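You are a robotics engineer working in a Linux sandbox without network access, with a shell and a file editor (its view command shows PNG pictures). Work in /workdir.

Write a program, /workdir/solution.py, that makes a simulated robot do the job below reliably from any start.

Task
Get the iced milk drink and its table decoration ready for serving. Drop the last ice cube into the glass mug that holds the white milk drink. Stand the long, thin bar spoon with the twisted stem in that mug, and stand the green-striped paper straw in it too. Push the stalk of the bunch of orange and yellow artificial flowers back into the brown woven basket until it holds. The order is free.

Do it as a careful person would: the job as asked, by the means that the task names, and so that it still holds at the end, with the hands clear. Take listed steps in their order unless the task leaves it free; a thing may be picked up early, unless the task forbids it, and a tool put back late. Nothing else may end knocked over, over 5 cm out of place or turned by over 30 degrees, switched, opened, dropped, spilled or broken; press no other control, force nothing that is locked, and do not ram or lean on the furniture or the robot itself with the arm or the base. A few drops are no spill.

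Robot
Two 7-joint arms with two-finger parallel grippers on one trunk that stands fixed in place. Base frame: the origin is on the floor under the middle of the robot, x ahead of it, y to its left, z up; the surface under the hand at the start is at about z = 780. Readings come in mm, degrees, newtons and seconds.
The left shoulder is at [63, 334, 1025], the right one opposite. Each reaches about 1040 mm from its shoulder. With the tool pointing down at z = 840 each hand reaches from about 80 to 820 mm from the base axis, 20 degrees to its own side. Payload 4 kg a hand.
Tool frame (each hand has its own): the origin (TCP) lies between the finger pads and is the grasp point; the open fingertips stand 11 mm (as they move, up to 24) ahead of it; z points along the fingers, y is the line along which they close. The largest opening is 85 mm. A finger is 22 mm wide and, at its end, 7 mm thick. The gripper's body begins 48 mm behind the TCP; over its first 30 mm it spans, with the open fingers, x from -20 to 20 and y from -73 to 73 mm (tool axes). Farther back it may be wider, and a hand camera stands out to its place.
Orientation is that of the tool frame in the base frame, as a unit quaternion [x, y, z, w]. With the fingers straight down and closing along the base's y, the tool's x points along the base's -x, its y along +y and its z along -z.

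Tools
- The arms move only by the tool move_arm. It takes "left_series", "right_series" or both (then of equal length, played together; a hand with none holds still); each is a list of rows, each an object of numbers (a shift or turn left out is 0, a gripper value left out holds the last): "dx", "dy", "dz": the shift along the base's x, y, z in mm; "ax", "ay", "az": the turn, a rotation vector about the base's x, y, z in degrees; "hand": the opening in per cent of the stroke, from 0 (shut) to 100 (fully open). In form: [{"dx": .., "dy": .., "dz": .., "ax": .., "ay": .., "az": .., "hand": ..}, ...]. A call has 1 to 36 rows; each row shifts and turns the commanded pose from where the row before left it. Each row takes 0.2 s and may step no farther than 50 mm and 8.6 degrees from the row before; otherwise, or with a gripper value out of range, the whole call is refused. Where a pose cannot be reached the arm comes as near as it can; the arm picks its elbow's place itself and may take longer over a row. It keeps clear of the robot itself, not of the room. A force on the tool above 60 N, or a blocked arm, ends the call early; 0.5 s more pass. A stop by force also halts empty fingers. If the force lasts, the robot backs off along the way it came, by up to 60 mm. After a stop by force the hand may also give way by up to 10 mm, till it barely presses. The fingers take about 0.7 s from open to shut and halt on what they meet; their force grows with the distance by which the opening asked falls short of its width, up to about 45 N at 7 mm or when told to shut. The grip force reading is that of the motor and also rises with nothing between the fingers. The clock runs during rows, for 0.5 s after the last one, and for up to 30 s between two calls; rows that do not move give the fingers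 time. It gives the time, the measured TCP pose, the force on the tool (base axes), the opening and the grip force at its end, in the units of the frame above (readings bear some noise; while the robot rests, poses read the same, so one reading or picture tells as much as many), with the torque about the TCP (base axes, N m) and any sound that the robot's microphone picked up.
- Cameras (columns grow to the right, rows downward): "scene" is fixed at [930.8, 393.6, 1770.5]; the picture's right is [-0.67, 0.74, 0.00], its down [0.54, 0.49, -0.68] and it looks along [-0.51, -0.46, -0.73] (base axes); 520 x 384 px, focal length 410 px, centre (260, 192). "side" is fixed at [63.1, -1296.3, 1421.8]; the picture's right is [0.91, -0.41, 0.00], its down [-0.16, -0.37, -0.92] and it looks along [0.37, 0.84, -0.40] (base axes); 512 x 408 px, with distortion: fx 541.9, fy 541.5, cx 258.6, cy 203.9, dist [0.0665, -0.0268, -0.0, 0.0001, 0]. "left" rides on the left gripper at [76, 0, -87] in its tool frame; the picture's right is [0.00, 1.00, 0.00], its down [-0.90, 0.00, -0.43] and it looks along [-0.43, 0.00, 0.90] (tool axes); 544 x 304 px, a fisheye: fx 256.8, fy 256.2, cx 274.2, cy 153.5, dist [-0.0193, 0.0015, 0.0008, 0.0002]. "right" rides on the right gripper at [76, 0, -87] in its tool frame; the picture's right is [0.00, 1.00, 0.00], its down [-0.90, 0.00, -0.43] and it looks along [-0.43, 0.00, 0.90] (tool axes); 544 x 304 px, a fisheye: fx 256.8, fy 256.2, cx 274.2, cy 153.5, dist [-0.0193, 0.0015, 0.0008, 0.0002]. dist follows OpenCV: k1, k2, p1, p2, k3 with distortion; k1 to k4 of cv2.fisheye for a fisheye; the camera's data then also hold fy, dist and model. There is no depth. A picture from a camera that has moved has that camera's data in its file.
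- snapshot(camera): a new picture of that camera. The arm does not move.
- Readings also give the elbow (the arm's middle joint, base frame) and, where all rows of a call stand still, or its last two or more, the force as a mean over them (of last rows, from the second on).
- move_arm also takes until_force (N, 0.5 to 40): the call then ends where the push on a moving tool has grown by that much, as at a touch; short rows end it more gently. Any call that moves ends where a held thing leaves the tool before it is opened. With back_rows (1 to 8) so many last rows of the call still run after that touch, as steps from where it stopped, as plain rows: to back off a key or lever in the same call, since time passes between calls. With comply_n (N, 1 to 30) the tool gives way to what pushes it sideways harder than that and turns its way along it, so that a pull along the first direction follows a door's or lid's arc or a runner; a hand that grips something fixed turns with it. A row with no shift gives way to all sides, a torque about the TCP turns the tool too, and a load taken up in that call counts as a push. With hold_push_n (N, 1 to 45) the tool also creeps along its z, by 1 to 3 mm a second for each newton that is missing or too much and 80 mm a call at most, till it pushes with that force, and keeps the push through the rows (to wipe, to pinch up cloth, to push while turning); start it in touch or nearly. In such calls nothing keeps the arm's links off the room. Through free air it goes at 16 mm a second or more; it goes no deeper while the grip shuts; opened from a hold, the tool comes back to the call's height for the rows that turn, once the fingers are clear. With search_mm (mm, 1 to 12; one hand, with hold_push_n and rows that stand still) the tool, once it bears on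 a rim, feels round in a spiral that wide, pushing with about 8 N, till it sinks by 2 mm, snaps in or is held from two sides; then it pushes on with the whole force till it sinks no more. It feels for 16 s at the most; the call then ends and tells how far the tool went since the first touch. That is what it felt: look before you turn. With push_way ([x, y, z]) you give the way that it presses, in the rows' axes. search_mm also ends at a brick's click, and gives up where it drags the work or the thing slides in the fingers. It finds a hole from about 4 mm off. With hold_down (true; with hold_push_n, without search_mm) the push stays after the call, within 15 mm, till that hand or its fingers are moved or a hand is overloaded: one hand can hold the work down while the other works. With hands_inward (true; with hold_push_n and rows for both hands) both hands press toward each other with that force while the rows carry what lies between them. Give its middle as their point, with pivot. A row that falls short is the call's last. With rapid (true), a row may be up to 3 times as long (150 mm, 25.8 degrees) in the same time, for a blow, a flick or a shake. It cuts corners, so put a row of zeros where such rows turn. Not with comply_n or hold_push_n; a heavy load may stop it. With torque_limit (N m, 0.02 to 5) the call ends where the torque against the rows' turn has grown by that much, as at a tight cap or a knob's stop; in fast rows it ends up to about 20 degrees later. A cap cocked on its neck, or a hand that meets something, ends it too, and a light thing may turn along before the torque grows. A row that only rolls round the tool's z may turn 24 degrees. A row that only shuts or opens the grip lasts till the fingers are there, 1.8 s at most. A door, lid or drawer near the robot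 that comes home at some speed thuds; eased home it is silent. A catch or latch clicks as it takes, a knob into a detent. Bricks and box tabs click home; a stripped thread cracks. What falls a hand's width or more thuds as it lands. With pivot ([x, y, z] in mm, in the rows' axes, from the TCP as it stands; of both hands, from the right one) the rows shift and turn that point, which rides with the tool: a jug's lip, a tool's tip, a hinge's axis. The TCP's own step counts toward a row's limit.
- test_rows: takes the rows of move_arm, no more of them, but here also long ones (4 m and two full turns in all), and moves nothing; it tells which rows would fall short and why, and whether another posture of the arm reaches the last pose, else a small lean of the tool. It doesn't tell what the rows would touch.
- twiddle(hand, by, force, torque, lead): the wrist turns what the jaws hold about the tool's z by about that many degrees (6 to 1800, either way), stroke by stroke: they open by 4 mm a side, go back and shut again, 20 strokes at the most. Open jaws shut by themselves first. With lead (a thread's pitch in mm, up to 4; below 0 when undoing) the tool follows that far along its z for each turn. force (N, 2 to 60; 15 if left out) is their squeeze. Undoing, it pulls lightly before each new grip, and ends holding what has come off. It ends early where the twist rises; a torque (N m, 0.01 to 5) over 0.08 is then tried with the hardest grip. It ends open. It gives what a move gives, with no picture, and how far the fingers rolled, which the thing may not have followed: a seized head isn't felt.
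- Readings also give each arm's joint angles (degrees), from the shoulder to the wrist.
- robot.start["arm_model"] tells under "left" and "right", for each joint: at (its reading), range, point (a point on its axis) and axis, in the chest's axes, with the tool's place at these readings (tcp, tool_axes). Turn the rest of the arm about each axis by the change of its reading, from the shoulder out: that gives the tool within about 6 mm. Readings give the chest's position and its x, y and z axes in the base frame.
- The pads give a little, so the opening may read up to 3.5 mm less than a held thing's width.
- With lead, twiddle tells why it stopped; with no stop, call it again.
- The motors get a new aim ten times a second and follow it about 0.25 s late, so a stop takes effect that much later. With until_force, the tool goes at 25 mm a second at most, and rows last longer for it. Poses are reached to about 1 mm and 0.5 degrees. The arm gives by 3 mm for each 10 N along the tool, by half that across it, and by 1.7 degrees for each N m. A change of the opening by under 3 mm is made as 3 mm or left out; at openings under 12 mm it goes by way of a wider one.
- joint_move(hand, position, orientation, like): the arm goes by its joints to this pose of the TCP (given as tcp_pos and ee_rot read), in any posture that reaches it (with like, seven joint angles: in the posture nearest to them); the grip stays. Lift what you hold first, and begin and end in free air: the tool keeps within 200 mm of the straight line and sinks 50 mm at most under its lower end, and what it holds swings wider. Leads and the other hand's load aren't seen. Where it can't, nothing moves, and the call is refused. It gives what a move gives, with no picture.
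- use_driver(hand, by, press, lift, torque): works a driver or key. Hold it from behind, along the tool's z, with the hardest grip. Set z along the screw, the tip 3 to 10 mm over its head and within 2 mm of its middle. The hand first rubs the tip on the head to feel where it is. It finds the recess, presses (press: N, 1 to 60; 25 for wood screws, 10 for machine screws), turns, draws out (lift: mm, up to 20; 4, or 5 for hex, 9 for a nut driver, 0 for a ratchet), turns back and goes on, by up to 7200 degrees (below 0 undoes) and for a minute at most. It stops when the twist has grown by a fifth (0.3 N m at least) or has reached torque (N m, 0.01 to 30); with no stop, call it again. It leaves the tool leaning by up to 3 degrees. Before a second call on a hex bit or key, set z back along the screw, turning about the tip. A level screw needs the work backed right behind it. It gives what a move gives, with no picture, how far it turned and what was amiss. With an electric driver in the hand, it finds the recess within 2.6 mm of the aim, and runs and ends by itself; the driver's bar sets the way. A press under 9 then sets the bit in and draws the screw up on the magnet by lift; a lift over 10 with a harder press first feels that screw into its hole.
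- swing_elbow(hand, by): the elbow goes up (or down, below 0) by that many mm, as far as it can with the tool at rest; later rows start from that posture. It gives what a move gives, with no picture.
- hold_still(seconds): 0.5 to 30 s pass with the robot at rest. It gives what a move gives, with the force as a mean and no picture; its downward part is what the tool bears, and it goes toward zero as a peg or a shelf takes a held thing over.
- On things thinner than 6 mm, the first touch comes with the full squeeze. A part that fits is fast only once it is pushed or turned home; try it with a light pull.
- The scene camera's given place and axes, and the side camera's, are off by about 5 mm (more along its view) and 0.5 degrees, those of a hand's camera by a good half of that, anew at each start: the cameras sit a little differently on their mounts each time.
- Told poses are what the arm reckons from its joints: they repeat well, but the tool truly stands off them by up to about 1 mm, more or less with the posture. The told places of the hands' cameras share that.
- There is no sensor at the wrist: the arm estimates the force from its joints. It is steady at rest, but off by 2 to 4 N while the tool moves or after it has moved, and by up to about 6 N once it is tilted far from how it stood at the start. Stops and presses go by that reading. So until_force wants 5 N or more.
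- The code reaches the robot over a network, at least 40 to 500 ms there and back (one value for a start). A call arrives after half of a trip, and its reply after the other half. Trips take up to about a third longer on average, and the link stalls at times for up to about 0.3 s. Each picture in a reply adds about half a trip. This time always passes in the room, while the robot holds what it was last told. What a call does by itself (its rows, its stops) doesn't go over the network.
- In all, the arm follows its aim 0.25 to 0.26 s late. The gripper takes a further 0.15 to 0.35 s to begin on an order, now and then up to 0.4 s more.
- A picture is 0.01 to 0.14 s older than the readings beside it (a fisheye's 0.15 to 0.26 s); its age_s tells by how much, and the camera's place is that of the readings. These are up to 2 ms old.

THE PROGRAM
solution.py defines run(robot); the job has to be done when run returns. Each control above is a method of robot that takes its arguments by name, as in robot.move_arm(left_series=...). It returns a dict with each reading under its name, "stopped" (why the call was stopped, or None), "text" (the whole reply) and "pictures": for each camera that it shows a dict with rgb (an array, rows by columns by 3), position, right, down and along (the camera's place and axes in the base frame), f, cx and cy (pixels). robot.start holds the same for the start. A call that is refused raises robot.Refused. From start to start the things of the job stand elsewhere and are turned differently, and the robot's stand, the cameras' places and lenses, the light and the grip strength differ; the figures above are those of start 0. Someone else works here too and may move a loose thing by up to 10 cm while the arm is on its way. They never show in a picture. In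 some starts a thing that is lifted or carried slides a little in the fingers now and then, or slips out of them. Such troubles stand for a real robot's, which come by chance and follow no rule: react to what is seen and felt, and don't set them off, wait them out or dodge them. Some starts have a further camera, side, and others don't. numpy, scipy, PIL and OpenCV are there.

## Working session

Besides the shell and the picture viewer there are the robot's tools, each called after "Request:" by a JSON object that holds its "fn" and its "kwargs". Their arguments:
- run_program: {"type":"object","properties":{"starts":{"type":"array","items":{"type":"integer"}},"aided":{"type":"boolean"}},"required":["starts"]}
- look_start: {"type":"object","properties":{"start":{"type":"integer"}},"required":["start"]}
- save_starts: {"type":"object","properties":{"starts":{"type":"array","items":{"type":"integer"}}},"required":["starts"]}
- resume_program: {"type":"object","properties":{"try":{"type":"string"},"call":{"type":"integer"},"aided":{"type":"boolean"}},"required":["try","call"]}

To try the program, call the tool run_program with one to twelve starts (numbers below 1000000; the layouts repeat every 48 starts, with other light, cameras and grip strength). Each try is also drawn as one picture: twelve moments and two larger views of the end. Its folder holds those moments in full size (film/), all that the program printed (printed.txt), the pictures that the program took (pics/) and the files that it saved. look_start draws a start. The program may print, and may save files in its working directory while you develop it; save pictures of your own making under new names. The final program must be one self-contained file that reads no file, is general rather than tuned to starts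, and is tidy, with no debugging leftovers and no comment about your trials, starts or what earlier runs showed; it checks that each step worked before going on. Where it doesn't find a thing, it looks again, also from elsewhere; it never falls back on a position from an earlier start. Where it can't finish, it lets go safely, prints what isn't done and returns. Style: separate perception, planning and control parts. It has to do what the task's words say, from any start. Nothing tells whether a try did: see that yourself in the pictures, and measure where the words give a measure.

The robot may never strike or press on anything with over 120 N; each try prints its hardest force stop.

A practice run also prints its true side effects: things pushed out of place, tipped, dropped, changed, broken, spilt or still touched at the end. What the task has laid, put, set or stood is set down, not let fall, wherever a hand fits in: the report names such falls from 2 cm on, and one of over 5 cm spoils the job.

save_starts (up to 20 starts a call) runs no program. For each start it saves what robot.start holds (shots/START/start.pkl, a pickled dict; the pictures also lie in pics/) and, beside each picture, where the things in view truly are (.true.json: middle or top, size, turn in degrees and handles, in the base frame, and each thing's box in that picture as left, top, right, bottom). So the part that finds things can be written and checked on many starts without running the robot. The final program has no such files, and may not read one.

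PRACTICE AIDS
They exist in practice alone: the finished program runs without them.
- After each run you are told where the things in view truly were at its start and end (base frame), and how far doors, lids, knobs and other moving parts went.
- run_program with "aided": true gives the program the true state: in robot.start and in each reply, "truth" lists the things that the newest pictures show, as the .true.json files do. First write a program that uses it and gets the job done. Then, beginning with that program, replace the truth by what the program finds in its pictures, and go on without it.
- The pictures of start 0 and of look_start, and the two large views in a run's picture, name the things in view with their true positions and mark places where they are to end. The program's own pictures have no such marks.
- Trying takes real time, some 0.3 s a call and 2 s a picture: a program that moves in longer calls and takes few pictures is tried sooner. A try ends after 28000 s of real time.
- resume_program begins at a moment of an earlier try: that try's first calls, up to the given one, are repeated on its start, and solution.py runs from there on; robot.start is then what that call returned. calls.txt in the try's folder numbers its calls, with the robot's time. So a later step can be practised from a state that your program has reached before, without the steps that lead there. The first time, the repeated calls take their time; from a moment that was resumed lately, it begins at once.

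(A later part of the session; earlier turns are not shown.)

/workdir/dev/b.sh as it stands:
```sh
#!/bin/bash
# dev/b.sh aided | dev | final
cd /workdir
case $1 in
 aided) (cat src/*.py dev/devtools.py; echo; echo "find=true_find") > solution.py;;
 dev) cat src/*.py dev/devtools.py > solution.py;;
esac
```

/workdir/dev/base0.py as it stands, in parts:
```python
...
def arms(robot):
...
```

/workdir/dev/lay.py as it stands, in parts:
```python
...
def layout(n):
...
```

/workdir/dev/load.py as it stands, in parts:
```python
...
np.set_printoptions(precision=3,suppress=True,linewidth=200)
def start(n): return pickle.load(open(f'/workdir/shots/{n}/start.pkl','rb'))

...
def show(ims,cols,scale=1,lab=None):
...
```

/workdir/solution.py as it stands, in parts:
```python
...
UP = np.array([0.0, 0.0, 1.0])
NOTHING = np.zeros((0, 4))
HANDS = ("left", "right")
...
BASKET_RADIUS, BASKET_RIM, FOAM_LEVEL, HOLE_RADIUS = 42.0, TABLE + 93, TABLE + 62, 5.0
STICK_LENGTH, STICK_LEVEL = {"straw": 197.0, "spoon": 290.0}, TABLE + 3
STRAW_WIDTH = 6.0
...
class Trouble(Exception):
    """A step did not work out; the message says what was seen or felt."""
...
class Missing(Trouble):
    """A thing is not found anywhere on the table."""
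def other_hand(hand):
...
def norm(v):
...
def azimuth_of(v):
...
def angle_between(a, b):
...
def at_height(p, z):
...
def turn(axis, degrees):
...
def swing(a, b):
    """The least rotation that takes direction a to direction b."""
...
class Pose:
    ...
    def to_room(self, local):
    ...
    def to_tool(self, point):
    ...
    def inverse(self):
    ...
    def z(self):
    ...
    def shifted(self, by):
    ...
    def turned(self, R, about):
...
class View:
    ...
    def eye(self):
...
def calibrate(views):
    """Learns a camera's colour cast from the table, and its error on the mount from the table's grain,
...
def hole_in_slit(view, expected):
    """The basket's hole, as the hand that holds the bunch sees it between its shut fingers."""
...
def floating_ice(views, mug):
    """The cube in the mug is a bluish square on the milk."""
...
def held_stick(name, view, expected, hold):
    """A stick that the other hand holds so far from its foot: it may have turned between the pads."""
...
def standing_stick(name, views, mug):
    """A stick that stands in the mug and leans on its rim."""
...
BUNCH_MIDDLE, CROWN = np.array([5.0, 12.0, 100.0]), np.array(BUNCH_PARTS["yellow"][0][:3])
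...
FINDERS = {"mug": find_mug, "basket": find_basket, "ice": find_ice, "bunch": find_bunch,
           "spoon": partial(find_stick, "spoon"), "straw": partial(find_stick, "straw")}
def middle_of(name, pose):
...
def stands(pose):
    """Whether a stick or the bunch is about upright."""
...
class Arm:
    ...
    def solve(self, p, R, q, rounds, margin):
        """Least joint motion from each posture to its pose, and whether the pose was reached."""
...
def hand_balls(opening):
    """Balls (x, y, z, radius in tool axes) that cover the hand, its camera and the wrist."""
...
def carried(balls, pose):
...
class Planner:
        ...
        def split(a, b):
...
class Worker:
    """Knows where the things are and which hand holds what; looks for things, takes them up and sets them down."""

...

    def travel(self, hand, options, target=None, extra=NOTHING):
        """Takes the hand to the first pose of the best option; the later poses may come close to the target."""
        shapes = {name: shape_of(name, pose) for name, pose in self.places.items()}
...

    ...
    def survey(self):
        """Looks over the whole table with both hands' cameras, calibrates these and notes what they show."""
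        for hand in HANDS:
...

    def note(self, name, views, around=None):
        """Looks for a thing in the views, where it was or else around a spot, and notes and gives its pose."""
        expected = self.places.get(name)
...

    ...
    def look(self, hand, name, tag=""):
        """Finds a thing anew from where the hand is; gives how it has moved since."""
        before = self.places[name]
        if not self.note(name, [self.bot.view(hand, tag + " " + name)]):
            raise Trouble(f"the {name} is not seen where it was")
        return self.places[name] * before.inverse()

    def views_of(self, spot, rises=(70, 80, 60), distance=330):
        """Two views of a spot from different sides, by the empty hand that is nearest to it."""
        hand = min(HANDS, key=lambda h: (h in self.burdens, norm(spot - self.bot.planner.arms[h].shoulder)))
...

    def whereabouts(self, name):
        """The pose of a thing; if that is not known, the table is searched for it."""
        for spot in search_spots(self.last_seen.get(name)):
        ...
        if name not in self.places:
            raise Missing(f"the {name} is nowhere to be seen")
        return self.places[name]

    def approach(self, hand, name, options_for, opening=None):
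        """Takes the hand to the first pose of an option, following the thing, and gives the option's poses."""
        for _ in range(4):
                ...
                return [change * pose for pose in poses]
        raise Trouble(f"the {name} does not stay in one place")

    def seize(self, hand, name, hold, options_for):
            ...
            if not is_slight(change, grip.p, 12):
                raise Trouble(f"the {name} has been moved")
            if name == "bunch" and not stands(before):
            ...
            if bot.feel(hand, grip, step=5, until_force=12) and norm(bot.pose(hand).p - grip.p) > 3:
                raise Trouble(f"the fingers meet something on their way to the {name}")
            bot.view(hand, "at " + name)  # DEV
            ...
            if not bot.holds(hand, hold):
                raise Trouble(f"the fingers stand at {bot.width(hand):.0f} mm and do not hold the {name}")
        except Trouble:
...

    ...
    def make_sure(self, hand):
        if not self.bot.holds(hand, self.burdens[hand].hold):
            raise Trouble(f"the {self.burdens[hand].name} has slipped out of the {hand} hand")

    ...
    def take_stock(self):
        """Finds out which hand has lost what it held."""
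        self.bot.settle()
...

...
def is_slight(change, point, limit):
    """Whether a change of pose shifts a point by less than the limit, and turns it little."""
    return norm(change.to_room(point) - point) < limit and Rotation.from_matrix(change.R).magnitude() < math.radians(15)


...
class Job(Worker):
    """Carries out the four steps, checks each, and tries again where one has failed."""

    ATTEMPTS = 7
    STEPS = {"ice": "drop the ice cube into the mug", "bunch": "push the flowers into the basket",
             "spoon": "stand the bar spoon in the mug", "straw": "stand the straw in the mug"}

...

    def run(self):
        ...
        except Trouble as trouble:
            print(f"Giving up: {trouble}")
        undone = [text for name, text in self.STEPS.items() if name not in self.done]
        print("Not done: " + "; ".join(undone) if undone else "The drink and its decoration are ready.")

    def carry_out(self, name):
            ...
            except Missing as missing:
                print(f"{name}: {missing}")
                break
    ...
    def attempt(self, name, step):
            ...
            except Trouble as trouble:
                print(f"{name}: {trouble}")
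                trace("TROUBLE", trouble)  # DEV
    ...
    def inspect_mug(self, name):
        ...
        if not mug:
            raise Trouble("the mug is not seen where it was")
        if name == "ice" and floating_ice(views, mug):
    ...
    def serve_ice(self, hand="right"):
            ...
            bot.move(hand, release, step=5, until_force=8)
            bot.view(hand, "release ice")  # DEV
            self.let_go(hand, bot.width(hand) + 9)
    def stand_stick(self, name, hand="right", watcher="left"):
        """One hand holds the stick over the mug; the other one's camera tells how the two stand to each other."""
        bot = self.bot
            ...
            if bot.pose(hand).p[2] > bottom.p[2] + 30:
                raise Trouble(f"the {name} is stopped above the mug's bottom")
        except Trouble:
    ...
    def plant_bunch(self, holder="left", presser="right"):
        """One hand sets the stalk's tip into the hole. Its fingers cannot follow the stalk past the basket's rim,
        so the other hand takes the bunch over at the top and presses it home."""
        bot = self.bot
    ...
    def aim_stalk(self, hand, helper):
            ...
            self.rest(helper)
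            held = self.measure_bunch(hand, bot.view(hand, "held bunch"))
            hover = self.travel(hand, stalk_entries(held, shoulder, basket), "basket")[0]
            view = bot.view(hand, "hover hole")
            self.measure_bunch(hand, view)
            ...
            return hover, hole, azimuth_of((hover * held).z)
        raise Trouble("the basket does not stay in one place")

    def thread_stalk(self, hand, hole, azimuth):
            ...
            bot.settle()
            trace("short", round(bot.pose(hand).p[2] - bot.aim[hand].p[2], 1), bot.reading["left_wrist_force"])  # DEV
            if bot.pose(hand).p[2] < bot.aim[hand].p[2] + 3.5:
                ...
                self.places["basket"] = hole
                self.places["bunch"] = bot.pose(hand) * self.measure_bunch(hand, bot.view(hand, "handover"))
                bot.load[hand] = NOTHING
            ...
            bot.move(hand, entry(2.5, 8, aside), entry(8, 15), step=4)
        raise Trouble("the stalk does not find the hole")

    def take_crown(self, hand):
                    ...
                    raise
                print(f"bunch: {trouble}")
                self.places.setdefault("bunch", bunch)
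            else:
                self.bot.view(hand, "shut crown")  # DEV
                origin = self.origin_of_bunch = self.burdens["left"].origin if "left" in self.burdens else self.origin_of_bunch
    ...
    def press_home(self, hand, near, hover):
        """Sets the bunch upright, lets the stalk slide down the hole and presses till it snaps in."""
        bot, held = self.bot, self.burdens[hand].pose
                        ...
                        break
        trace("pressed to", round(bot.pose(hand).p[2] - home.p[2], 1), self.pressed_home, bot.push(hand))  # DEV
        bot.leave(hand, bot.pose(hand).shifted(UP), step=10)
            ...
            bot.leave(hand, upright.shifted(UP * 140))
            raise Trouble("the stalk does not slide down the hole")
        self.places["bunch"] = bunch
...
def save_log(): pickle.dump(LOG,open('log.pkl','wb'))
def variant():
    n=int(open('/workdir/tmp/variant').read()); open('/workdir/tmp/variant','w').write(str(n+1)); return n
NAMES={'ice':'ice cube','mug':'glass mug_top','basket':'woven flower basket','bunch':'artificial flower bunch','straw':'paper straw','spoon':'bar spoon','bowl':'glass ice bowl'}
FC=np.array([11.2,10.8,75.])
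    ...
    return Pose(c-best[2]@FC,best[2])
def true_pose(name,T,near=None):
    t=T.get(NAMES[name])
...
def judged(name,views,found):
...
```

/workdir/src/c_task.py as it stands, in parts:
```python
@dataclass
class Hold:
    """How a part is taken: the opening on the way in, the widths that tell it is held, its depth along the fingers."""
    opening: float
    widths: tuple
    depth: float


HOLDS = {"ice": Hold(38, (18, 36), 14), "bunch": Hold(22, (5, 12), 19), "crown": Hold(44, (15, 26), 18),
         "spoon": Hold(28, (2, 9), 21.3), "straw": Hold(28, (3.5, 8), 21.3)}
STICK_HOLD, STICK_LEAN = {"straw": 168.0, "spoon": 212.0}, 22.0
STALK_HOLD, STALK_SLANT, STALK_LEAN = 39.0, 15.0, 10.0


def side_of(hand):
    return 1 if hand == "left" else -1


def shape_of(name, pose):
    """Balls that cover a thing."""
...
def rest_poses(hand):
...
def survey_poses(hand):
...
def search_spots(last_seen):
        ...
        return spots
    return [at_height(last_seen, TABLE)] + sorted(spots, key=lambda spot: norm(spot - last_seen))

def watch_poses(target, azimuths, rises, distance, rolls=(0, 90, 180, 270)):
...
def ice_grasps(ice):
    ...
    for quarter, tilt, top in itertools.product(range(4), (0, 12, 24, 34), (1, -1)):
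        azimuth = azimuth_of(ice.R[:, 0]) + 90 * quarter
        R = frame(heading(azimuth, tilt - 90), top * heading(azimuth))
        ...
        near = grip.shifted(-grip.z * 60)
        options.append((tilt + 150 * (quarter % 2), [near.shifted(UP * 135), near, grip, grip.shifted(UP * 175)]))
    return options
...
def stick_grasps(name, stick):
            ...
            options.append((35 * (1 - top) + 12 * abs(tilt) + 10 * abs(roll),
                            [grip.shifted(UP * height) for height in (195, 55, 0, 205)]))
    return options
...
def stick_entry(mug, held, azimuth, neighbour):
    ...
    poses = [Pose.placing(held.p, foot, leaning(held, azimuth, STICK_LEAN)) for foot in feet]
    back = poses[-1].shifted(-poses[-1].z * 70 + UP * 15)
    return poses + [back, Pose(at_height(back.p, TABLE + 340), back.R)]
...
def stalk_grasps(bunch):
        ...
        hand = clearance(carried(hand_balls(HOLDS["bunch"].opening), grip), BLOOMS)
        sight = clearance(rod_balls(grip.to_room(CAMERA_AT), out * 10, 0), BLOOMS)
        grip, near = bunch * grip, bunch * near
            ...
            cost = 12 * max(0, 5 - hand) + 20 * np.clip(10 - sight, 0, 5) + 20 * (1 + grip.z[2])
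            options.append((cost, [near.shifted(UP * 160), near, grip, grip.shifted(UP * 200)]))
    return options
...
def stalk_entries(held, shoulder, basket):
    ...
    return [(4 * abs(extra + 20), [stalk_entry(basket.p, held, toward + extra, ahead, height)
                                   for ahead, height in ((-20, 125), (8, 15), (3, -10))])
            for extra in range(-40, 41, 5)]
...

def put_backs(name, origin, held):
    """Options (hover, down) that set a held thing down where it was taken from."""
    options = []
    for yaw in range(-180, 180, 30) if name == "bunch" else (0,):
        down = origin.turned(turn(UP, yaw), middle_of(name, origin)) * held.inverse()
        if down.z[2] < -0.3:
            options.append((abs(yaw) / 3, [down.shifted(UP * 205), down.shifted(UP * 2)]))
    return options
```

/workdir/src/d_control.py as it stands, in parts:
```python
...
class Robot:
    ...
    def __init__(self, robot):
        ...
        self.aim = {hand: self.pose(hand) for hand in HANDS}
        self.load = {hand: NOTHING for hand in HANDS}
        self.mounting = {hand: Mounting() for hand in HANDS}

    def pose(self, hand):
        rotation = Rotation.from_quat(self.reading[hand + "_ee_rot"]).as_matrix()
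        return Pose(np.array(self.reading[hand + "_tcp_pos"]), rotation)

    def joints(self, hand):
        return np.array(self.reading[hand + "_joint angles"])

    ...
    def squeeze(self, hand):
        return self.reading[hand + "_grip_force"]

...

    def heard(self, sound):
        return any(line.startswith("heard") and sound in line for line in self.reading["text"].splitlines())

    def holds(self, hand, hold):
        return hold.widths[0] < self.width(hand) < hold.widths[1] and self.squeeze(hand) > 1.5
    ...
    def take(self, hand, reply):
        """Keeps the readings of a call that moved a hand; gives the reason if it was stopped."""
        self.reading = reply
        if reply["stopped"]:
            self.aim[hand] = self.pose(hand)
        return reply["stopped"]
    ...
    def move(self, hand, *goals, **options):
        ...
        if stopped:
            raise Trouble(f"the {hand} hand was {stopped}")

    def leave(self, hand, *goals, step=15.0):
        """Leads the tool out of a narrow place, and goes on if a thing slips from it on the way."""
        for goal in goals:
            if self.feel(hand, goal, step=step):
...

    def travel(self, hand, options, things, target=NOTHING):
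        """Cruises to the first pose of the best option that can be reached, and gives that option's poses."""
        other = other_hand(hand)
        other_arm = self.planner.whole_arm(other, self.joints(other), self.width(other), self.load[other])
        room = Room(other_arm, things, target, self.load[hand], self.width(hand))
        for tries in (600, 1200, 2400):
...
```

```bash
cd /workdir && cat > src/e_job.py <<'E'
@dataclass
class Burden:
    """A thing in a hand: its name, the way it is held, its pose in the hand now and when the fingers shut on it."""
    name: str
    hold: Hold
    pose: Pose
    first_pose: Pose
    first_view: View = None


def is_slight(change, point, limit):
    """Whether a change of pose shifts a point by less than the limit, and turns it little."""
    return norm(change.to_room(point) - point) < limit and Rotation.from_matrix(change.R).magnitude() < math.radians(15)


class Worker:
    """Knows where the things are and which hand holds what; looks for things, takes them up and sets them down."""

    def __init__(self, robot):
        self.bot = Robot(robot)
        self.places = {}
        self.last_seen = {}
        self.origins = {}
        self.burdens = {}

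    def travel(self, hand, options, target=None, extra=NOTHING):
        """Takes the hand to the first pose of the best option; the later poses may come close to the target."""
        shapes = {name: shape_of(name, pose) for name, pose in self.places.items()}
        shape = shapes.pop(target, NOTHING)
        burden = self.burdens.get(hand)
        return self.bot.travel(hand, options, np.vstack([extra, *shapes.values()]), shape,
                               {h: shape_of(b.name, b.pose) for h, b in self.burdens.items() if b.name != target or b is burden})

    def rest(self, hand):
        options = rest_poses(hand)
        if norm(self.bot.pose(hand).p - options[0][1][0].p) > 20:
            self.travel(hand, options)

    def survey(self):
        """Looks over the whole table with both hands' cameras, calibrates these and notes what they show."""
        for hand in HANDS:
            self.bot.grip(hand, Robot.STROKE)
            self.rest(hand)
        views = {hand: [] for hand in HANDS}
        for hand in HANDS:
            for pose in survey_poses(hand):
                with suppress(Unreachable):
                    self.travel(hand, [(0, [pose])])
                    views[hand].append(self.bot.view(hand, "survey"))
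            self.rest(hand)
            calibrate(views[hand])
        for name in FINDERS:
            self.note(name, views["left"] + views["right"])

    def note(self, name, views, around=None):
        """Looks for a thing in the views, where it was or else around a spot, and notes and gives its pose."""
        expected = self.places.get(name)
        self.forget(name)
        found = FINDERS[name](views, middle_of(name, expected) if expected else around, expected)
        judged(name, views, found)  # DEV
        if found:
            self.places[name] = found
        return found

    def forget(self, name):
        if name in self.places:
            self.last_seen[name] = middle_of(name, self.places.pop(name))

    def look(self, hand, name, tag=""):
        """Finds a thing anew from where the hand is; gives how it has moved since."""
        before = self.places[name]
        if not self.note(name, [self.bot.view(hand, tag + " " + name)]):
            raise Trouble(f"the {name} is not seen where it was")
        return self.places[name] * before.inverse()

    def views_of(self, spot, distance, rises=(70, 80, 60)):
        """Two views of a spot from different sides, by the empty hand that is nearest to it."""
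        hand = min(HANDS, key=lambda h: (h in self.burdens, norm(spot - self.bot.planner.arms[h].shoulder)))
        self.rest(other_hand(hand))
        self.bot.grip(hand, Robot.STROKE)
        views, azimuths = [], np.arange(0, 360, 45) + self.bot.planner.random.uniform(0, 45)
        with suppress(Unreachable):
            for _ in range(2):
                self.travel(hand, watch_poses(spot, azimuths, rises, distance))
                views.append(self.bot.view(hand, "inspect"))
                azimuths = azimuth_of(views[0].eye.p - spot) + np.arange(90, 271, 30)
        return views

    def whereabouts(self, name):
        """The pose of a thing; if that is not known, the table is searched for it."""
        for spot in search_spots(self.last_seen.get(name)):
            if name not in self.places:
                views = self.views_of(spot + UP * 90, 300)
                if views:
                    self.note(name, views, spot)
        if name not in self.places:
            raise Missing(f"the {name} is nowhere to be seen")
        return self.places[name]

    def approach(self, hand, name, options_for, opening=None):
        """Takes the hand to the first pose of an option, following the thing, and gives the option's poses."""
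        for _ in range(4):
            options = options_for(self.whereabouts(name))
            if opening:
                self.bot.grip(hand, opening)
            poses = self.travel(hand, options, name)
            change = self.look(hand, name, "hover")
            if is_slight(change, poses[-1].p, 20):
                return [change * pose for pose in poses]
        raise Trouble(f"the {name} does not stay in one place")

    def seize(self, hand, name, hold, options_for):
        """Shuts the fingers on a thing and gives the pose in which they did; else the hand backs out again."""
        bot = self.bot
        hover, near, grip, *_ = self.approach(hand, name, options_for, hold.opening)
        way_out = [hover]
        try:
            bot.move(hand, hover, near, step=25)
            before, change = self.places[name], self.look(hand, name, "near")
            if not is_slight(change, grip.p, 12):
                raise Trouble(f"the {name} has been moved")
            if hold.look_closely:
                near, grip = change * near, change * grip
            else:
                self.places[name] = before
            way_out = [near, hover]
            bot.move(hand, near)
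            if bot.feel(hand, grip, step=5, until_force=12) and norm(bot.pose(hand).p - grip.p) > 3:
                raise Trouble(f"the fingers meet something on their way to the {name}")
            bot.view(hand, "at " + name)  # DEV
            if name == "straw":
                bot.grip_gently(hand, STRAW_WIDTH)
            else:
                bot.grip(hand, 0)
            if not bot.holds(hand, hold):
                raise Trouble(f"the fingers stand at {bot.width(hand):.0f} mm and do not hold the {name}")
        except Trouble:
            bot.grip(hand, hold.opening)
            bot.leave(hand, *way_out)
            raise
        return grip

    def pick(self, hand, name, options_for):
        """Takes a thing up, unless the hand has it already."""
        if hand not in self.burdens:
            self.whereabouts(name)
            self.rest(other_hand(hand))
            grip = self.seize(hand, name, HOLDS[name], options_for)
            origin = self.places.pop(name)
            if name == "straw" and origin.to_tool(grip.p)[2] < STICK_LENGTH[name] / 2:
                origin = reversed_stick(name, origin)
            self.origins[name], held = origin, grip.inverse() * origin
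            self.burdens[hand] = Burden(name, HOLDS[name], held, held, self.bot.view(hand, "shut " + name))
            self.bot.leave(hand, grip.shifted(UP * LIFT), step=12)
            self.bot.view(hand, "up " + name)  # DEV
        self.make_sure(hand)

    def make_sure(self, hand):
        if not self.bot.holds(hand, self.burdens[hand].hold):
            raise Trouble(f"the {self.burdens[hand].name} has slipped out of the {hand} hand")

    def let_go(self, hand, opening):
        burden = self.burdens.pop(hand)
        self.last_seen[burden.name] = middle_of(burden.name, self.bot.pose(hand) * burden.pose)
        self.bot.grip(hand, opening)

    def take_stock(self):
        """Finds out which hand has lost what it held."""
        self.bot.settle()
        for hand, burden in list(self.burdens.items()):
            if not self.bot.holds(hand, burden.hold):
                self.let_go(hand, burden.hold.opening)

    def put_back(self):
        """Sets what the hands hold down where it was taken from."""
        bot = self.bot
        for hand, burden in list(self.burdens.items()):
            self.rest(other_hand(hand))
            options = put_backs(burden.name, self.origins[burden.name], burden.first_pose)
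            _, slant, down, back, away = self.travel(hand, options)
            with bot.venture(hand, back, away):
                bot.feel(hand, slant, step=12, until_force=12) or bot.feel(hand, down, step=5, until_force=12)
                bot.view(hand, "put back")  # DEV
                self.let_go(hand, burden.hold.opening)


# ======================================================================================
# The job
# ======================================================================================

class Job(Worker):
    """Carries out the four steps, checks each, and tries again where one has failed."""

    ATTEMPTS = 7
    STEPS = {"ice": "drop the ice cube into the mug", "bunch": "push the flowers into the basket",
             "spoon": "stand the bar spoon in the mug", "straw": "stand the straw in the mug"}

    def __init__(self, robot):
        super().__init__(robot)
        self.done = set()
        self.pressed_home = False

    def run(self):
        try:
            self.survey()
            for name in self.STEPS:
                self.carry_out(name)
            for hand in HANDS:
                self.rest(hand)
        except Trouble as trouble:
            print(f"Giving up: {trouble}")
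        undone = [text for name, text in self.STEPS.items() if name not in self.done]
        print("Not done: " + "; ".join(undone) if undone else "The drink and its decoration are ready.")

    def carry_out(self, name):
        """Tries a step till its thing is seen where it belongs. The hands are empty afterwards."""
        step = {"ice": self.serve_ice, "bunch": self.plant_bunch}.get(name, partial(self.stand_stick, name))
        try:
            for _ in range(self.ATTEMPTS):
                self.attempt(name, step)
                self.attempt(name, partial(self.check, name))
                if name in self.done:
                    return
        except Missing as missing:
            print(f"{name}: {missing}")
        self.put_back()

    def attempt(self, name, action):
        try:
            action()
        except Missing:
            raise
        except Trouble as trouble:
            print(f"{name}: {trouble}")
            trace("TROUBLE", trouble)  # DEV
            self.take_stock()

    def check(self, name):
        """Once a thing has left the hands and is not known to lie on the table, looks whether it is in its place."""
        place = self.places.get(name)
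        if self.burdens or (place and (name == "ice" or not stands(place))):
            return
        if name != "bunch":
            if any(self.is_in_mug(name) for _ in range(2)):
                self.done.add(name)
            else:
                self.forget(name)
        elif place and self.is_in_basket():
            self.done.add(name)

    def inspect_mug(self, distance=330):
        """Finds the mug anew, and the sticks that have been stood in it; gives the views that show them."""
        views = self.views_of(self.whereabouts("mug").p, distance)
        if not (views and self.note("mug", views)):
            raise Trouble("the mug is not seen where it was")
        for name in self.done.intersection(STICK_LENGTH):
            self.note_standing(name, views)
        return views

    def note_standing(self, name, views):
        found = standing_stick(name, views, self.places["mug"], self.places.get(name))
        judged(name, views, found)  # DEV
        if found:
            self.places[name] = found
        return found

    def is_in_mug(self, name):
        if name == "ice":
            return floating_ice(self.inspect_mug(240), self.places["mug"])
        return self.note_standing(name, self.inspect_mug())

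    def is_in_basket(self):
        """Whether the bunch has been pressed home, and stands upright and deep in the foam."""
        views = self.views_of(self.places["bunch"].to_room(BUNCH_MIDDLE), 280, (55, 65, 75))
        bunch = views and self.note("bunch", views)
        return bunch and self.pressed_home and bunch.p[2] < FOAM_LEVEL - 30 and angle_between(bunch.z, UP) < 10

    # The ice cube ---------------------------------------------------------------------------

    def serve_ice(self, hand="right"):
        bot = self.bot
        self.pick(hand, "ice", ice_grasps)
        self.whereabouts("mug")
        self.rest(other_hand(hand))
        hover, release = self.approach(hand, "mug", partial(ice_drops, self.burdens[hand].pose))
        with bot.venture(hand, hover):
            bot.move(hand, hover)
            bot.move(hand, release, step=5, until_force=8)
            bot.view(hand, "release ice")  # DEV
            self.let_go(hand, bot.width(hand) + 9)

    # The spoon and the straw ----------------------------------------------------------------

    def stand_stick(self, name, hand="right", watcher="left"):
        """One hand holds the stick over the mug; the other one's camera tells how the two stand to each other."""
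        bot = self.bot
        self.pick(hand, name, partial(stick_grasps, name))
        hover, mouth, bottom, back, away = self.aim_stick(hand, watcher)
        try:
            bot.move(hand, hover, step=15)
            bot.move(hand, mouth, step=5, until_force=6)
            self.confirm_mug(bot.view(watcher, "mouth " + name))
            bot.feel(hand, bottom, step=5, until_force=5)
            self.make_sure(hand)
            if bot.pose(hand).p[2] > bottom.p[2] + 30:
                raise Trouble(f"the {name} is stopped above the mug's bottom")
        except Trouble:
            bot.leave(hand, hover)
            raise
        bot.view(watcher, "bottom " + name)  # DEV
        self.places[name] = bot.pose(hand) * self.burdens[hand].pose
        self.let_go(hand, 40)
        bot.view(watcher, "released " + name)  # DEV
        bot.leave(hand, back, away)
        bot.view(watcher, "left " + name)  # DEV

    def aim_stick(self, hand, watcher):
        """Brings the held stick over the mug and finds how it sits in the fingers; gives the poses that stand it."""
        bot, burden = self.bot, self.burdens[hand]
        for _ in range(3):
            if "mug" not in self.places:
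                self.inspect_mug()
            neighbour = next((self.places[name] for name in self.done.intersection(STICK_LENGTH)), None)
            self.rest(watcher)
            options = stick_entries(self.places["mug"], burden.pose, bot.planner.arms[hand].shoulder, neighbour)
            poses = self.travel(hand, options, "mug")
            expected = poses[0] * burden.pose
            seen = self.watch_stick(hand, watcher, poses)
            self.make_sure(hand)
            if not seen:
                self.put_back()
                raise Trouble(f"the {burden.name} is not seen in the {hand} hand")
            burden.pose = bot.pose(hand).inverse() * seen
            if angle_between(seen.z, expected.z) < 8:
                return stick_entry(self.places["mug"], burden.pose, azimuth_of(expected.z), neighbour)
        raise Trouble(f"the {burden.name} keeps turning between the fingers")

    def watch_stick(self, hand, watcher, poses):
        """Looks at the mug and the held stick from the side, clear of the hand's poses; gives the stick's pose."""
        bot, burden = self.bot, self.burdens[hand]
        swept = np.vstack([carried(hand_balls(burden.hold.opening) + [0, 0, 0, 15], pose) for pose in poses])
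        bot.grip(watcher, Robot.STROKE)
        for sides, rises in (((90, 75, 105), (45, 35, 55)), ((55, 125), (55, 45, 35)), ((70, 110), (30, 40, 60))):
            azimuths = [azimuth_of(poses[0].z) + sign * side for sign in (1, -1) for side in sides]
            options = watch_poses(self.places["mug"].p + UP * 50, azimuths, rises, 320, (0, 90, 270))
            with suppress(Unreachable):
                self.travel(watcher, options, extra=swept)
                view = bot.view(watcher, "watch " + burden.name)
                self.confirm_mug(view)
                seen = held_stick(burden.name, view, bot.pose(hand) * burden.pose, STICK_HOLD[burden.name])
                judged(burden.name, [view], seen)  # DEV
                if seen:
                    return seen
        return None

    def confirm_mug(self, view):
        before = self.places["mug"]
        if not self.note("mug", [view]) or norm(self.places["mug"].p - before.p) > 15:
            self.forget("mug")
            raise Trouble("the mug is not seen where it was")

    # The bunch ------------------------------------------------------------------------------

    def plant_bunch(self, holder="left", presser="right"):
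        """One hand sets the stalk's tip into the hole. Its fingers cannot follow the stalk past the basket's rim,
        so the other hand takes the bunch over at the top and presses it home."""
        bot = self.bot
        self.put_back()
        if stands(self.whereabouts("bunch")):
            self.rest(holder)
            self.take_crown(presser)
            self.press_home(presser)
            return
        self.pick(holder, "bunch", stalk_grasps)
        self.confirm_hold(holder, bot.view(holder, "held bunch"))
        hover, hole = self.aim_stalk(holder, presser)
        try:
            self.thread_stalk(holder, hole)
            self.take_crown(presser)
        except Trouble:
            self.forget("bunch")
            self.rest(presser)
            bot.leave(holder, bot.aim[holder].shifted(UP * 30), hover)
            raise
        self.let_go(holder, HOLDS["bunch"].opening)
        back = bot.aim[holder].shifted(-bot.aim[holder].z * 140)
        bot.leave(holder, back)
        bot.view(holder, "backed")  # DEV
        with bot.venture(holder, back.shifted(UP * 140)):
            self.press_home(presser)

    def confirm_hold(self, hand, view):
        self.make_sure(hand)
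        if not sits_as_before(self.burdens[hand].first_view, view):
            raise Trouble("the bunch has turned between the fingers")

    def aim_stalk(self, hand, helper):
        """Brings the stalk over the basket; gives the hand's pose there and the hole's."""
        bot, held = self.bot, self.burdens[hand].pose
        inspected = False
        for _ in range(4):
            basket = self.whereabouts("basket")
            self.rest(helper)
            hover = self.travel(hand, stalk_entries(held, bot.planner.arms[hand].shoulder, basket), "basket")[0]
            view = bot.view(hand, "hover hole")
            self.confirm_hold(hand, view)
            hole = hole_in_slit(view, basket)
            judged("basket", [view], hole)  # DEV
            if hole or inspected:
                return hover, hole or basket
            found = self.note("basket", self.views_of(basket.p, 300))
            inspected = found and norm(found.p - basket.p) < 8
        raise Trouble("the basket does not stay in one place")

    def thread_stalk(self, hand, hole):
        """Sets the leaning stalk's tip on the near edge of the hole and slides it forward, so that it drops in.
        If it does not, it slides back, as it has dragged the light basket along, and starts from another spot."""
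        bot, held = self.bot, self.burdens[hand].pose
        azimuth = azimuth_of((bot.aim[hand] * held).z)

        def entry(ahead, height, lean=STALK_LEAN):
            return stalk_entry(hole.p, held, azimuth, ahead, height, lean)

        bot.move(hand, entry(0, 45), step=15)
        for start in (-3.5, 1, -8, 5.5, -12.5):
            bot.move(hand, entry(8, 24), step=8, until_force=10)
            view = bot.view(hand, "slit 15")
            self.confirm_hold(hand, view)
            seen = hole_in_slit(view, hole)
            judged("basket", [view], seen)  # DEV
            hole = self.places["basket"] = seen or hole
            bot.move(hand, entry(start, 6), step=6)
            bot.move(hand, entry(start, -4), step=2)
            bot.move(hand, entry(start + 7, -4), step=1)
            bot.move(hand, entry(start + 6, -9), step=2)
            bot.view(hand, "entered")  # DEV
            bot.settle()
            trace("short", round(bot.pose(hand).p[2] - bot.aim[hand].p[2], 1), bot.reading["left_wrist_force"])  # DEV
            if bot.pose(hand).p[2] < bot.aim[hand].p[2] + 3.5:
                bot.move(hand, entry(start + 6, -5.5, 4), step=3)
                bot.view(hand, "handover")  # DEV
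                self.places["bunch"] = bot.pose(hand) * held
                return
            bot.move(hand, entry(start + 6, -4), entry(start, -4), entry(start, 8), step=2)
        raise Trouble("the stalk does not find the hole")

    def take_crown(self, hand):
        """Pinches the topmost berry ball of the bunch whose stalk is in the hole."""
        bunch = self.places["bunch"]
        for tries_left in (2, 1, 0):
            try:
                pinch = self.seize(hand, "bunch", HOLDS["crown"], crown_grasps)
            except Trouble as trouble:
                if not tries_left or isinstance(trouble, Unreachable):
                    raise
                print(f"bunch: {trouble}")
                self.places["bunch"] = bunch
            else:
                self.bot.view(hand, "shut crown")  # DEV
                held = pinch.inverse() * self.places.pop("bunch")
                self.burdens[hand] = Burden("bunch", HOLDS["crown"], held, held)
                return

    def press_home(self, hand):
        """Sets the bunch upright, lets the stalk slide down the hole and presses till it snaps in."""
        bot, held = self.bot, self.burdens[hand].pose
        bunch = bot.aim[hand] * held
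        upright = bot.aim[hand].turned(swing(bunch.z, UP), bunch.p)
        home = upright.shifted(UP * (FOAM_LEVEL - 40 - bunch.p[2]))
        bot.feel(hand, upright, step=5) or bot.feel(hand, home.shifted(-UP * 10), step=5, until_force=8)
        trace("slid to", round(bot.pose(hand).p[2] - home.p[2], 1))  # DEV
        if bot.holds(hand, HOLDS["crown"]) and bot.pose(hand).p[2] > home.p[2] + 22:
            bot.leave(hand, upright.shifted(UP * 140))
            raise Trouble("the stalk does not slide down the hole")
        for _ in range(7):
            self.pressed_home = "snap" in bot.sounds or bot.push(hand) > 48
            if self.pressed_home or not bot.holds(hand, HOLDS["crown"]):
                break
            bot.feel(hand, bot.aim[hand].shifted(-UP * 10), step=3)
        trace("pressed to", round(bot.pose(hand).p[2] - home.p[2], 1), self.pressed_home, bot.push(hand))  # DEV
        bot.leave(hand, bot.pose(hand).shifted(UP), step=10)
        self.places["bunch"] = home * held
        self.let_go(hand, HOLDS["crown"].opening - 10)
        back = bot.aim[hand].shifted(-bot.aim[hand].z * 60)
        bot.leave(hand, back, back.shifted(UP * 80), step=10)


def run(robot):
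    try:  # DEV
        Job(robot).run()
    finally:  # DEV
        save_log()  # DEV
E
python - <<'E'
def sub(path,a,b,n=1):
    s=open(path).read(); assert s.count(a)>=1,(path,a); assert n==0 or s.count(a)==n,(path,a,s.count(a)); open(path,'w').write(s.replace(a,b))
def between(path,a,b,new):
    s=open(path).read(); i=s.index(a); j=s.index(b,i) if b else len(s); open(path,'w').write(s[:i]+new+s[j:])
sub('src/e_job.py','''        burden = self.burdens.get(hand)
        return self.bot.travel(hand, options, np.vstack([extra, *shapes.values()]), shape,
                               {h: shape_of(b.name, b.pose) for h, b in self.burdens.items() if b.name != target or b is burden})
''','''        loads = {h: shape_of(b.name, b.pose) for h, b in self.burdens.items() if b.name not in self.places}
        return self.bot.travel(hand, options, np.vstack([extra, *shapes.values()]), shape, loads)
''')
D='src/d_control.py'
sub(D,'''        self.load = {hand: NOTHING for hand in HANDS}
''','''        self.sounds = ""
''')
sub(D,'''    def heard(self, sound):
        return any(line.startswith("heard") and sound in line for line in self.reading["text"].splitlines())

''','')
sub(D,'''        self.reading = reply
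        if reply["stopped"]:''','''        self.reading = reply
        self.sounds += "".join(line for line in reply["text"].splitlines() if line.startswith("heard"))
        if reply["stopped"]:''')
sub(D,'''            raise Trouble(f"the {hand} hand was {stopped}")

''','''            raise Trouble(f"the {hand} hand was {stopped}")
        if norm(self.pose(hand).p - self.aim[hand].p) > 18:
            raise Trouble(f"the {hand} hand falls short of where it is sent")

''')
sub(D,'things, target=NOTHING):','things, target, loads):')
sub(D,'self.load[other])','loads.get(other, NOTHING))')
sub(D,'self.load[hand], self.width','loads.get(hand, NOTHING), self.width')
C='src/c_task.py'
between(C,'@dataclass\nclass Hold','def side_of','''@dataclass
class Hold:
    """How a part is taken: the opening on the way in, the widths that tell it is held, its depth along the fingers,
    and whether a look from close by improves the aim (blooms right before the lens do not)."""
    opening: float
    widths: tuple
    depth: float
    look_closely: bool = True


HOLDS = {"ice": Hold(38, (18, 36), 14), "bunch": Hold(22, (5, 12), 19, False), "crown": Hold(44, (15, 26), 17),
         "spoon": Hold(28, (2, 9), 21.3), "straw": Hold(28, (3.5, 8), 21.3)}
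STICK_HOLD, STICK_LEAN = {"straw": 168.0, "spoon": 212.0}, 22.0
STALK_HOLD, STALK_SLANT, STALK_LEAN = 39.0, 15.0, 10.0
LIFT = 200.0


''')
sub(C,'grip.shifted(UP * 175)','grip.shifted(UP * LIFT)')
sub(C,'(195, 55, 0, 205)','(LIFT, 55, 0, LIFT)')
sub(C,'grip.shifted(UP * 200)','grip.shifted(UP * LIFT)')
sub(C,'back = poses[-1].shifted(-poses[-1].z * 70 + UP * 15)','back = poses[-1].shifted(-poses[-1].z * 75)')
sub(C,'((-20, 125), (8, 15), (3, -10))','((-20, 125), (8, 24), (3, -10))')
between(C,'def put_backs',None,'''def put_backs(name, origin, held):
    """Options (hover, slant, down, back, away) that set a held thing down where it was taken from. They come in
    slantwise from its far end, so that the table turns it back if it has swung down between the pads."""
    middle, options = middle_of(name, origin), []
    for yaw in range(-180, 180, 30) if name == "bunch" else (0,):
        down = (origin.turned(turn(UP, yaw), middle) * held.inverse()).shifted(UP)
        far = 0.6 * at_height(middle - down.p, 0)
        back = down.shifted(-down.z * 60 - 0.7 * far)
        if down.z[2] < -0.3:
            options.append((abs(yaw), [down.shifted(UP * LIFT + far), down.shifted(UP * 55 + far), down, back,
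                                       back.shifted(UP * 140)]))
    return options


''')
E
cat > dev/mock.py <<'E'
"""ideal kinematic stand-in, to catch planner failures before a real try:  python dev/mock.py START.."""
import sys,pickle,json,runpy,os,copy,time
import numpy as np
from scipy.spatial.transform import Rotation
exec(open('/workdir/dev/lay.py').read())
os.chdir('/workdir/tmp')
G={}; exec(compile(open('/workdir/solution.py').read(),'solution.py','exec'),G)
S=type('S',(),{})()
Pose=G['Pose']
def finder(name):
    def f(views,around,expected):
        if expected: return expected
        p=G['true_pose'](name,S.T)
        if name=='ice':
            out=-np.array([28,-21,0.]); p=Pose(p.p,max([p.R@G['turn'](G['UP'],a) for a in range(0,360,90)],key=lambda R:R[:,0]@out))
        return p
    return f
for n in G['FINDERS']: G['FINDERS'][n]=finder(n)
def view(s,hand,tag=''):
    S.tag=tag; v=type('V',(),{})(); v.tool=s.pose(hand); v.eye=Pose(v.tool.to_room(G['CAMERA_AT'])); return v
G['Robot'].view=view
def standing(name,views,mug,e):
    az=G['azimuth_of'](e.z); z=G['heading'](az,61); return Pose(G['at_height'](mug.p-G['heading'](az)*28,791),G['frame'](z,G['UP']))
COST=[]
def trace(*a):
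    if a[0]=='ranked' and a[3]: S.last=a[3][0]
G.update(calibrate=lambda v:0,judged=lambda *a:0,save_log=lambda:0,floating_ice=lambda *a:True,held_stick=lambda n,v,e,h:e,standing_stick=standing,
         sits_as_before=lambda *a:True,hole_in_slit=lambda v,e:e,trace=trace)
G['print']=lambda *a,**k:None if 'ready' in a[0] else print('\n   ',*a,'after',S.tag,end=' ')
ot=G['Worker'].travel
def travel(s,hand,options,target=None,**k):
    r=ot(s,hand,options,target,**k)
    if target: print(f"{target[:3]}{S.last[1]}"+(f"@{G['azimuth_of'](r[0].z):.0f}" if target=='mug' and len(r)>2 else ''),end=' ')
    return r
G['Worker'].travel=travel
class Mock:
    class Refused(Exception): pass
    def __init__(s,n):
        s.start=pickle.load(open(f'/workdir/shots/{n}/start.pkl','rb')); T=layout(n)
        T.setdefault('glass mug_top',{'name':'glass mug','top':T['glass mug']['centre']}); S.T=T
        s.start['text']='heard: snap'; s.start['stopped']=None
        s.pl=G['Planner'](s.start); s.r=dict(s.start); s.calls=0
    def put(s,h,q):
        s.calls+=1
        P=s.pl.arms[h].pose(q); s.r=dict(s.r); s.r[h+'_joint angles']=list(q); s.r[h+'_tcp_pos']=list(P.p); s.r[h+'_ee_rot']=list(Rotation.from_matrix(P.R).as_quat()); return s.r
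    def move_arm(s,left_series=None,right_series=None,**k):
        for h,rows in (('left',left_series),('right',right_series)):
            if not rows: continue
            q=np.array([s.r[h+'_joint angles']]); P=s.pl.arms[h].pose(q[0]); p,R=P.p,P.R; short=0
            for r in rows:
                p=p+[r.get(k,0) for k in ('dx','dy','dz')]; R=Rotation.from_rotvec([r.get(k,0) for k in ('ax','ay','az')],degrees=True).as_matrix()@R
                q,ok=s.pl.arms[h].solve(p[None],R[None],q,5,0); short+=not ok[0]
                if 'hand' in r:
                    s.r[h+'_width']={'ice':25,'bunch':8.5 if h=='left' else 20,'spoon':4}[S.tag.split()[-1]] if r['hand']==0 else max(5.4,r['hand']*.85); s.r[h+'_grip_force']=5
            if short: print('[short',h,short,'after',S.tag+']',end=' ')
            s.put(h,q[0])
        return s.r
    def joint_move(s,hand,position,orientation,like): return s.put(hand,np.array(like))
    def hold_still(s,seconds): return s.r
for n in sys.argv[1:]:
    m=Mock(int(n)); print('s'+n,end=' '); G['Job'].ATTEMPTS=1; G['run'](m); print(flush=True)
E
dev/b.sh dev; time python dev/mock.py 4 5
```

```text
s4 ice98 mug10 bun113 bas18 bun89 spo33 mug16@96 str13 mug110@144 
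s5 ice46 mug15 bun28 bas27 bun16 spo30 mug20@84 str45 mug111@144 
real	0m17.861s
user	0m17.670s
sys	0m0.344s
```

```bash
cd /workdir && ls && wc -l src/*.py && cat dev/b.sh && cat src/a_head.py
```

```text
dev
pics
runs
shots
solution.py
src
start0
tmp
  145 src/a_head.py
  217 src/b_see.py
  285 src/b_t.py
  145 src/b_z.py
  252 src/c_plan.py
  196 src/c_task.py
  146 src/d_control.py
  491 src/e_job.py
 1877 total
#!/bin/bash
# dev/b.sh aided | dev | final
cd /workdir
case $1 in
 aided) (cat src/*.py dev/devtools.py; echo; echo "find=true_find") > solution.py;;
 dev) cat src/*.py dev/devtools.py > solution.py;;
esac
"""Serve the iced milk drink: ice cube, straw and bar spoon into the mug, flowers into the basket.

Lengths are in mm, angles in degrees, forces in N; places are in the robot's base frame.
The file has four parts: geometry, perception, planning and control, followed by the job itself.
"""
import itertools
import math
from contextlib import contextmanager, suppress
from dataclasses import dataclass, field
from functools import cached_property, partial

import cv2
import numpy as np
from scipy import ndimage, optimize
from scipy.spatial.transform import Rotation

TABLE = 780.0
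UP = np.array([0.0, 0.0, 1.0])
NOTHING = np.zeros((0, 4))
HANDS = ("left", "right")
CAMERA_AT = np.array([76.0, 0.0, -87.0])
CAMERA_PITCH = 25.5

ICE_SIDE, ICE_HEIGHT = 25.0, 22.0
BOWL_RADIUS, BOWL_RIM, BOWL_FLOOR = 65.0, TABLE + 36, TABLE + 5
MUG_RADIUS, MUG_RIM, MUG_FLOOR = 44.0, TABLE + 132, TABLE + 11
MILK_RADIUS, MILK_LEVEL = 36.5, TABLE + 65
BASKET_RADIUS, BASKET_RIM, FOAM_LEVEL, HOLE_RADIUS = 42.0, TABLE + 93, TABLE + 62, 5.0
STICK_LENGTH, STICK_LEVEL = {"straw": 197.0, "spoon": 290.0}, TABLE + 3
STRAW_WIDTH = 6.0
STALK_RADIUS, STALK_LENGTH = 4.25, 50.0


class Trouble(Exception):
    """A step did not work out; the message says what was seen or felt."""


class Unreachable(Trouble):
    """An arm cannot get to any of the poses offered to it."""


class Missing(Trouble):
    """A thing is not found anywhere on the table."""


def other_hand(hand):
    return HANDS[1 - HANDS.index(hand)]


# ======================================================================================
# Geometry
# ======================================================================================

def unit(v):
    v = np.asarray(v, float)
    return v / np.linalg.norm(v, axis=-1, keepdims=True)


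def norm(v):
    return np.linalg.norm(v, axis=-1)


def heading(azimuth, rise=0.0):
    """Unit vector with this compass direction and this angle above the horizontal."""
    a, e = math.radians(azimuth), math.radians(rise)
    return np.array([math.cos(a) * math.cos(e), math.sin(a) * math.cos(e), math.sin(e)])


def azimuth_of(v):
    return math.degrees(math.atan2(v[1], v[0]))


def angle_between(a, b):
    return math.degrees(math.acos(np.clip(unit(a) @ unit(b), -1, 1)))


def at_height(p, z):
    return np.array([p[0], p[1], z])


def turn(axis, degrees):
    return Rotation.from_rotvec(unit(axis) * degrees, degrees=True).as_matrix()


def swing(a, b):
    """The least rotation that takes direction a to direction b."""
    return Rotation.align_vectors([b], [a])[0].as_matrix()


def frame(z, x):
    """Rotation matrix with this z axis, and its x axis as near to x as it can be."""
    z, x = unit(z), np.asarray(x, float)
    x = unit(x - z * (x @ z))
    return np.column_stack([x, np.cross(z, x), z])


@dataclass
class Pose:
    p: np.ndarray
    R: np.ndarray = field(default_factory=lambda: np.eye(3))

    @staticmethod
    def placing(local, point, R):
        """The pose with orientation R that puts a point given in tool axes at a place in the room."""
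        return Pose(np.asarray(point, float) - R @ np.asarray(local, float), R)

    @staticmethod
    def looking(eye, target, top):
        """The pose that puts the hand camera at eye, aimed at target, the picture's top toward top."""
        return Pose.placing(CAMERA_AT, eye, frame(target - eye, top) @ turn([0, 1, 0], CAMERA_PITCH))

    def to_room(self, local):
        return np.asarray(local, float) @ self.R.T + self.p

    def to_tool(self, point):
        return (np.asarray(point, float) - self.p) @ self.R

    def __mul__(self, local):
        return Pose(self.to_room(local.p), self.R @ local.R)

    def __getitem__(self, index):
        """One or some of many poses that are kept as stacks."""
        return Pose(self.p[index], self.R[index])

    def inverse(self):
        return Pose(-self.p @ self.R, self.R.T)

    @property
    def z(self):
        return self.R[:, 2]

    def shifted(self, by):
        return Pose(self.p + by, self.R)

    def turned(self, R, about):
        return Pose(about + R @ (self.p - about), R @ self.R)

    def steps_to(self, goal, shift, angle):
        """Evenly spaced poses after this one up to goal, no farther apart than shift and angle."""
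        vector = Rotation.from_matrix(goal.R @ self.R.T).as_rotvec()
        count = max(1, math.ceil(norm(goal.p - self.p) / shift), math.ceil(math.degrees(norm(vector)) / angle))
        return [Pose(self.p + (goal.p - self.p) * t, Rotation.from_rotvec(vector * t).as_matrix() @ self.R)
                for t in np.arange(1, count + 1) / count]
```

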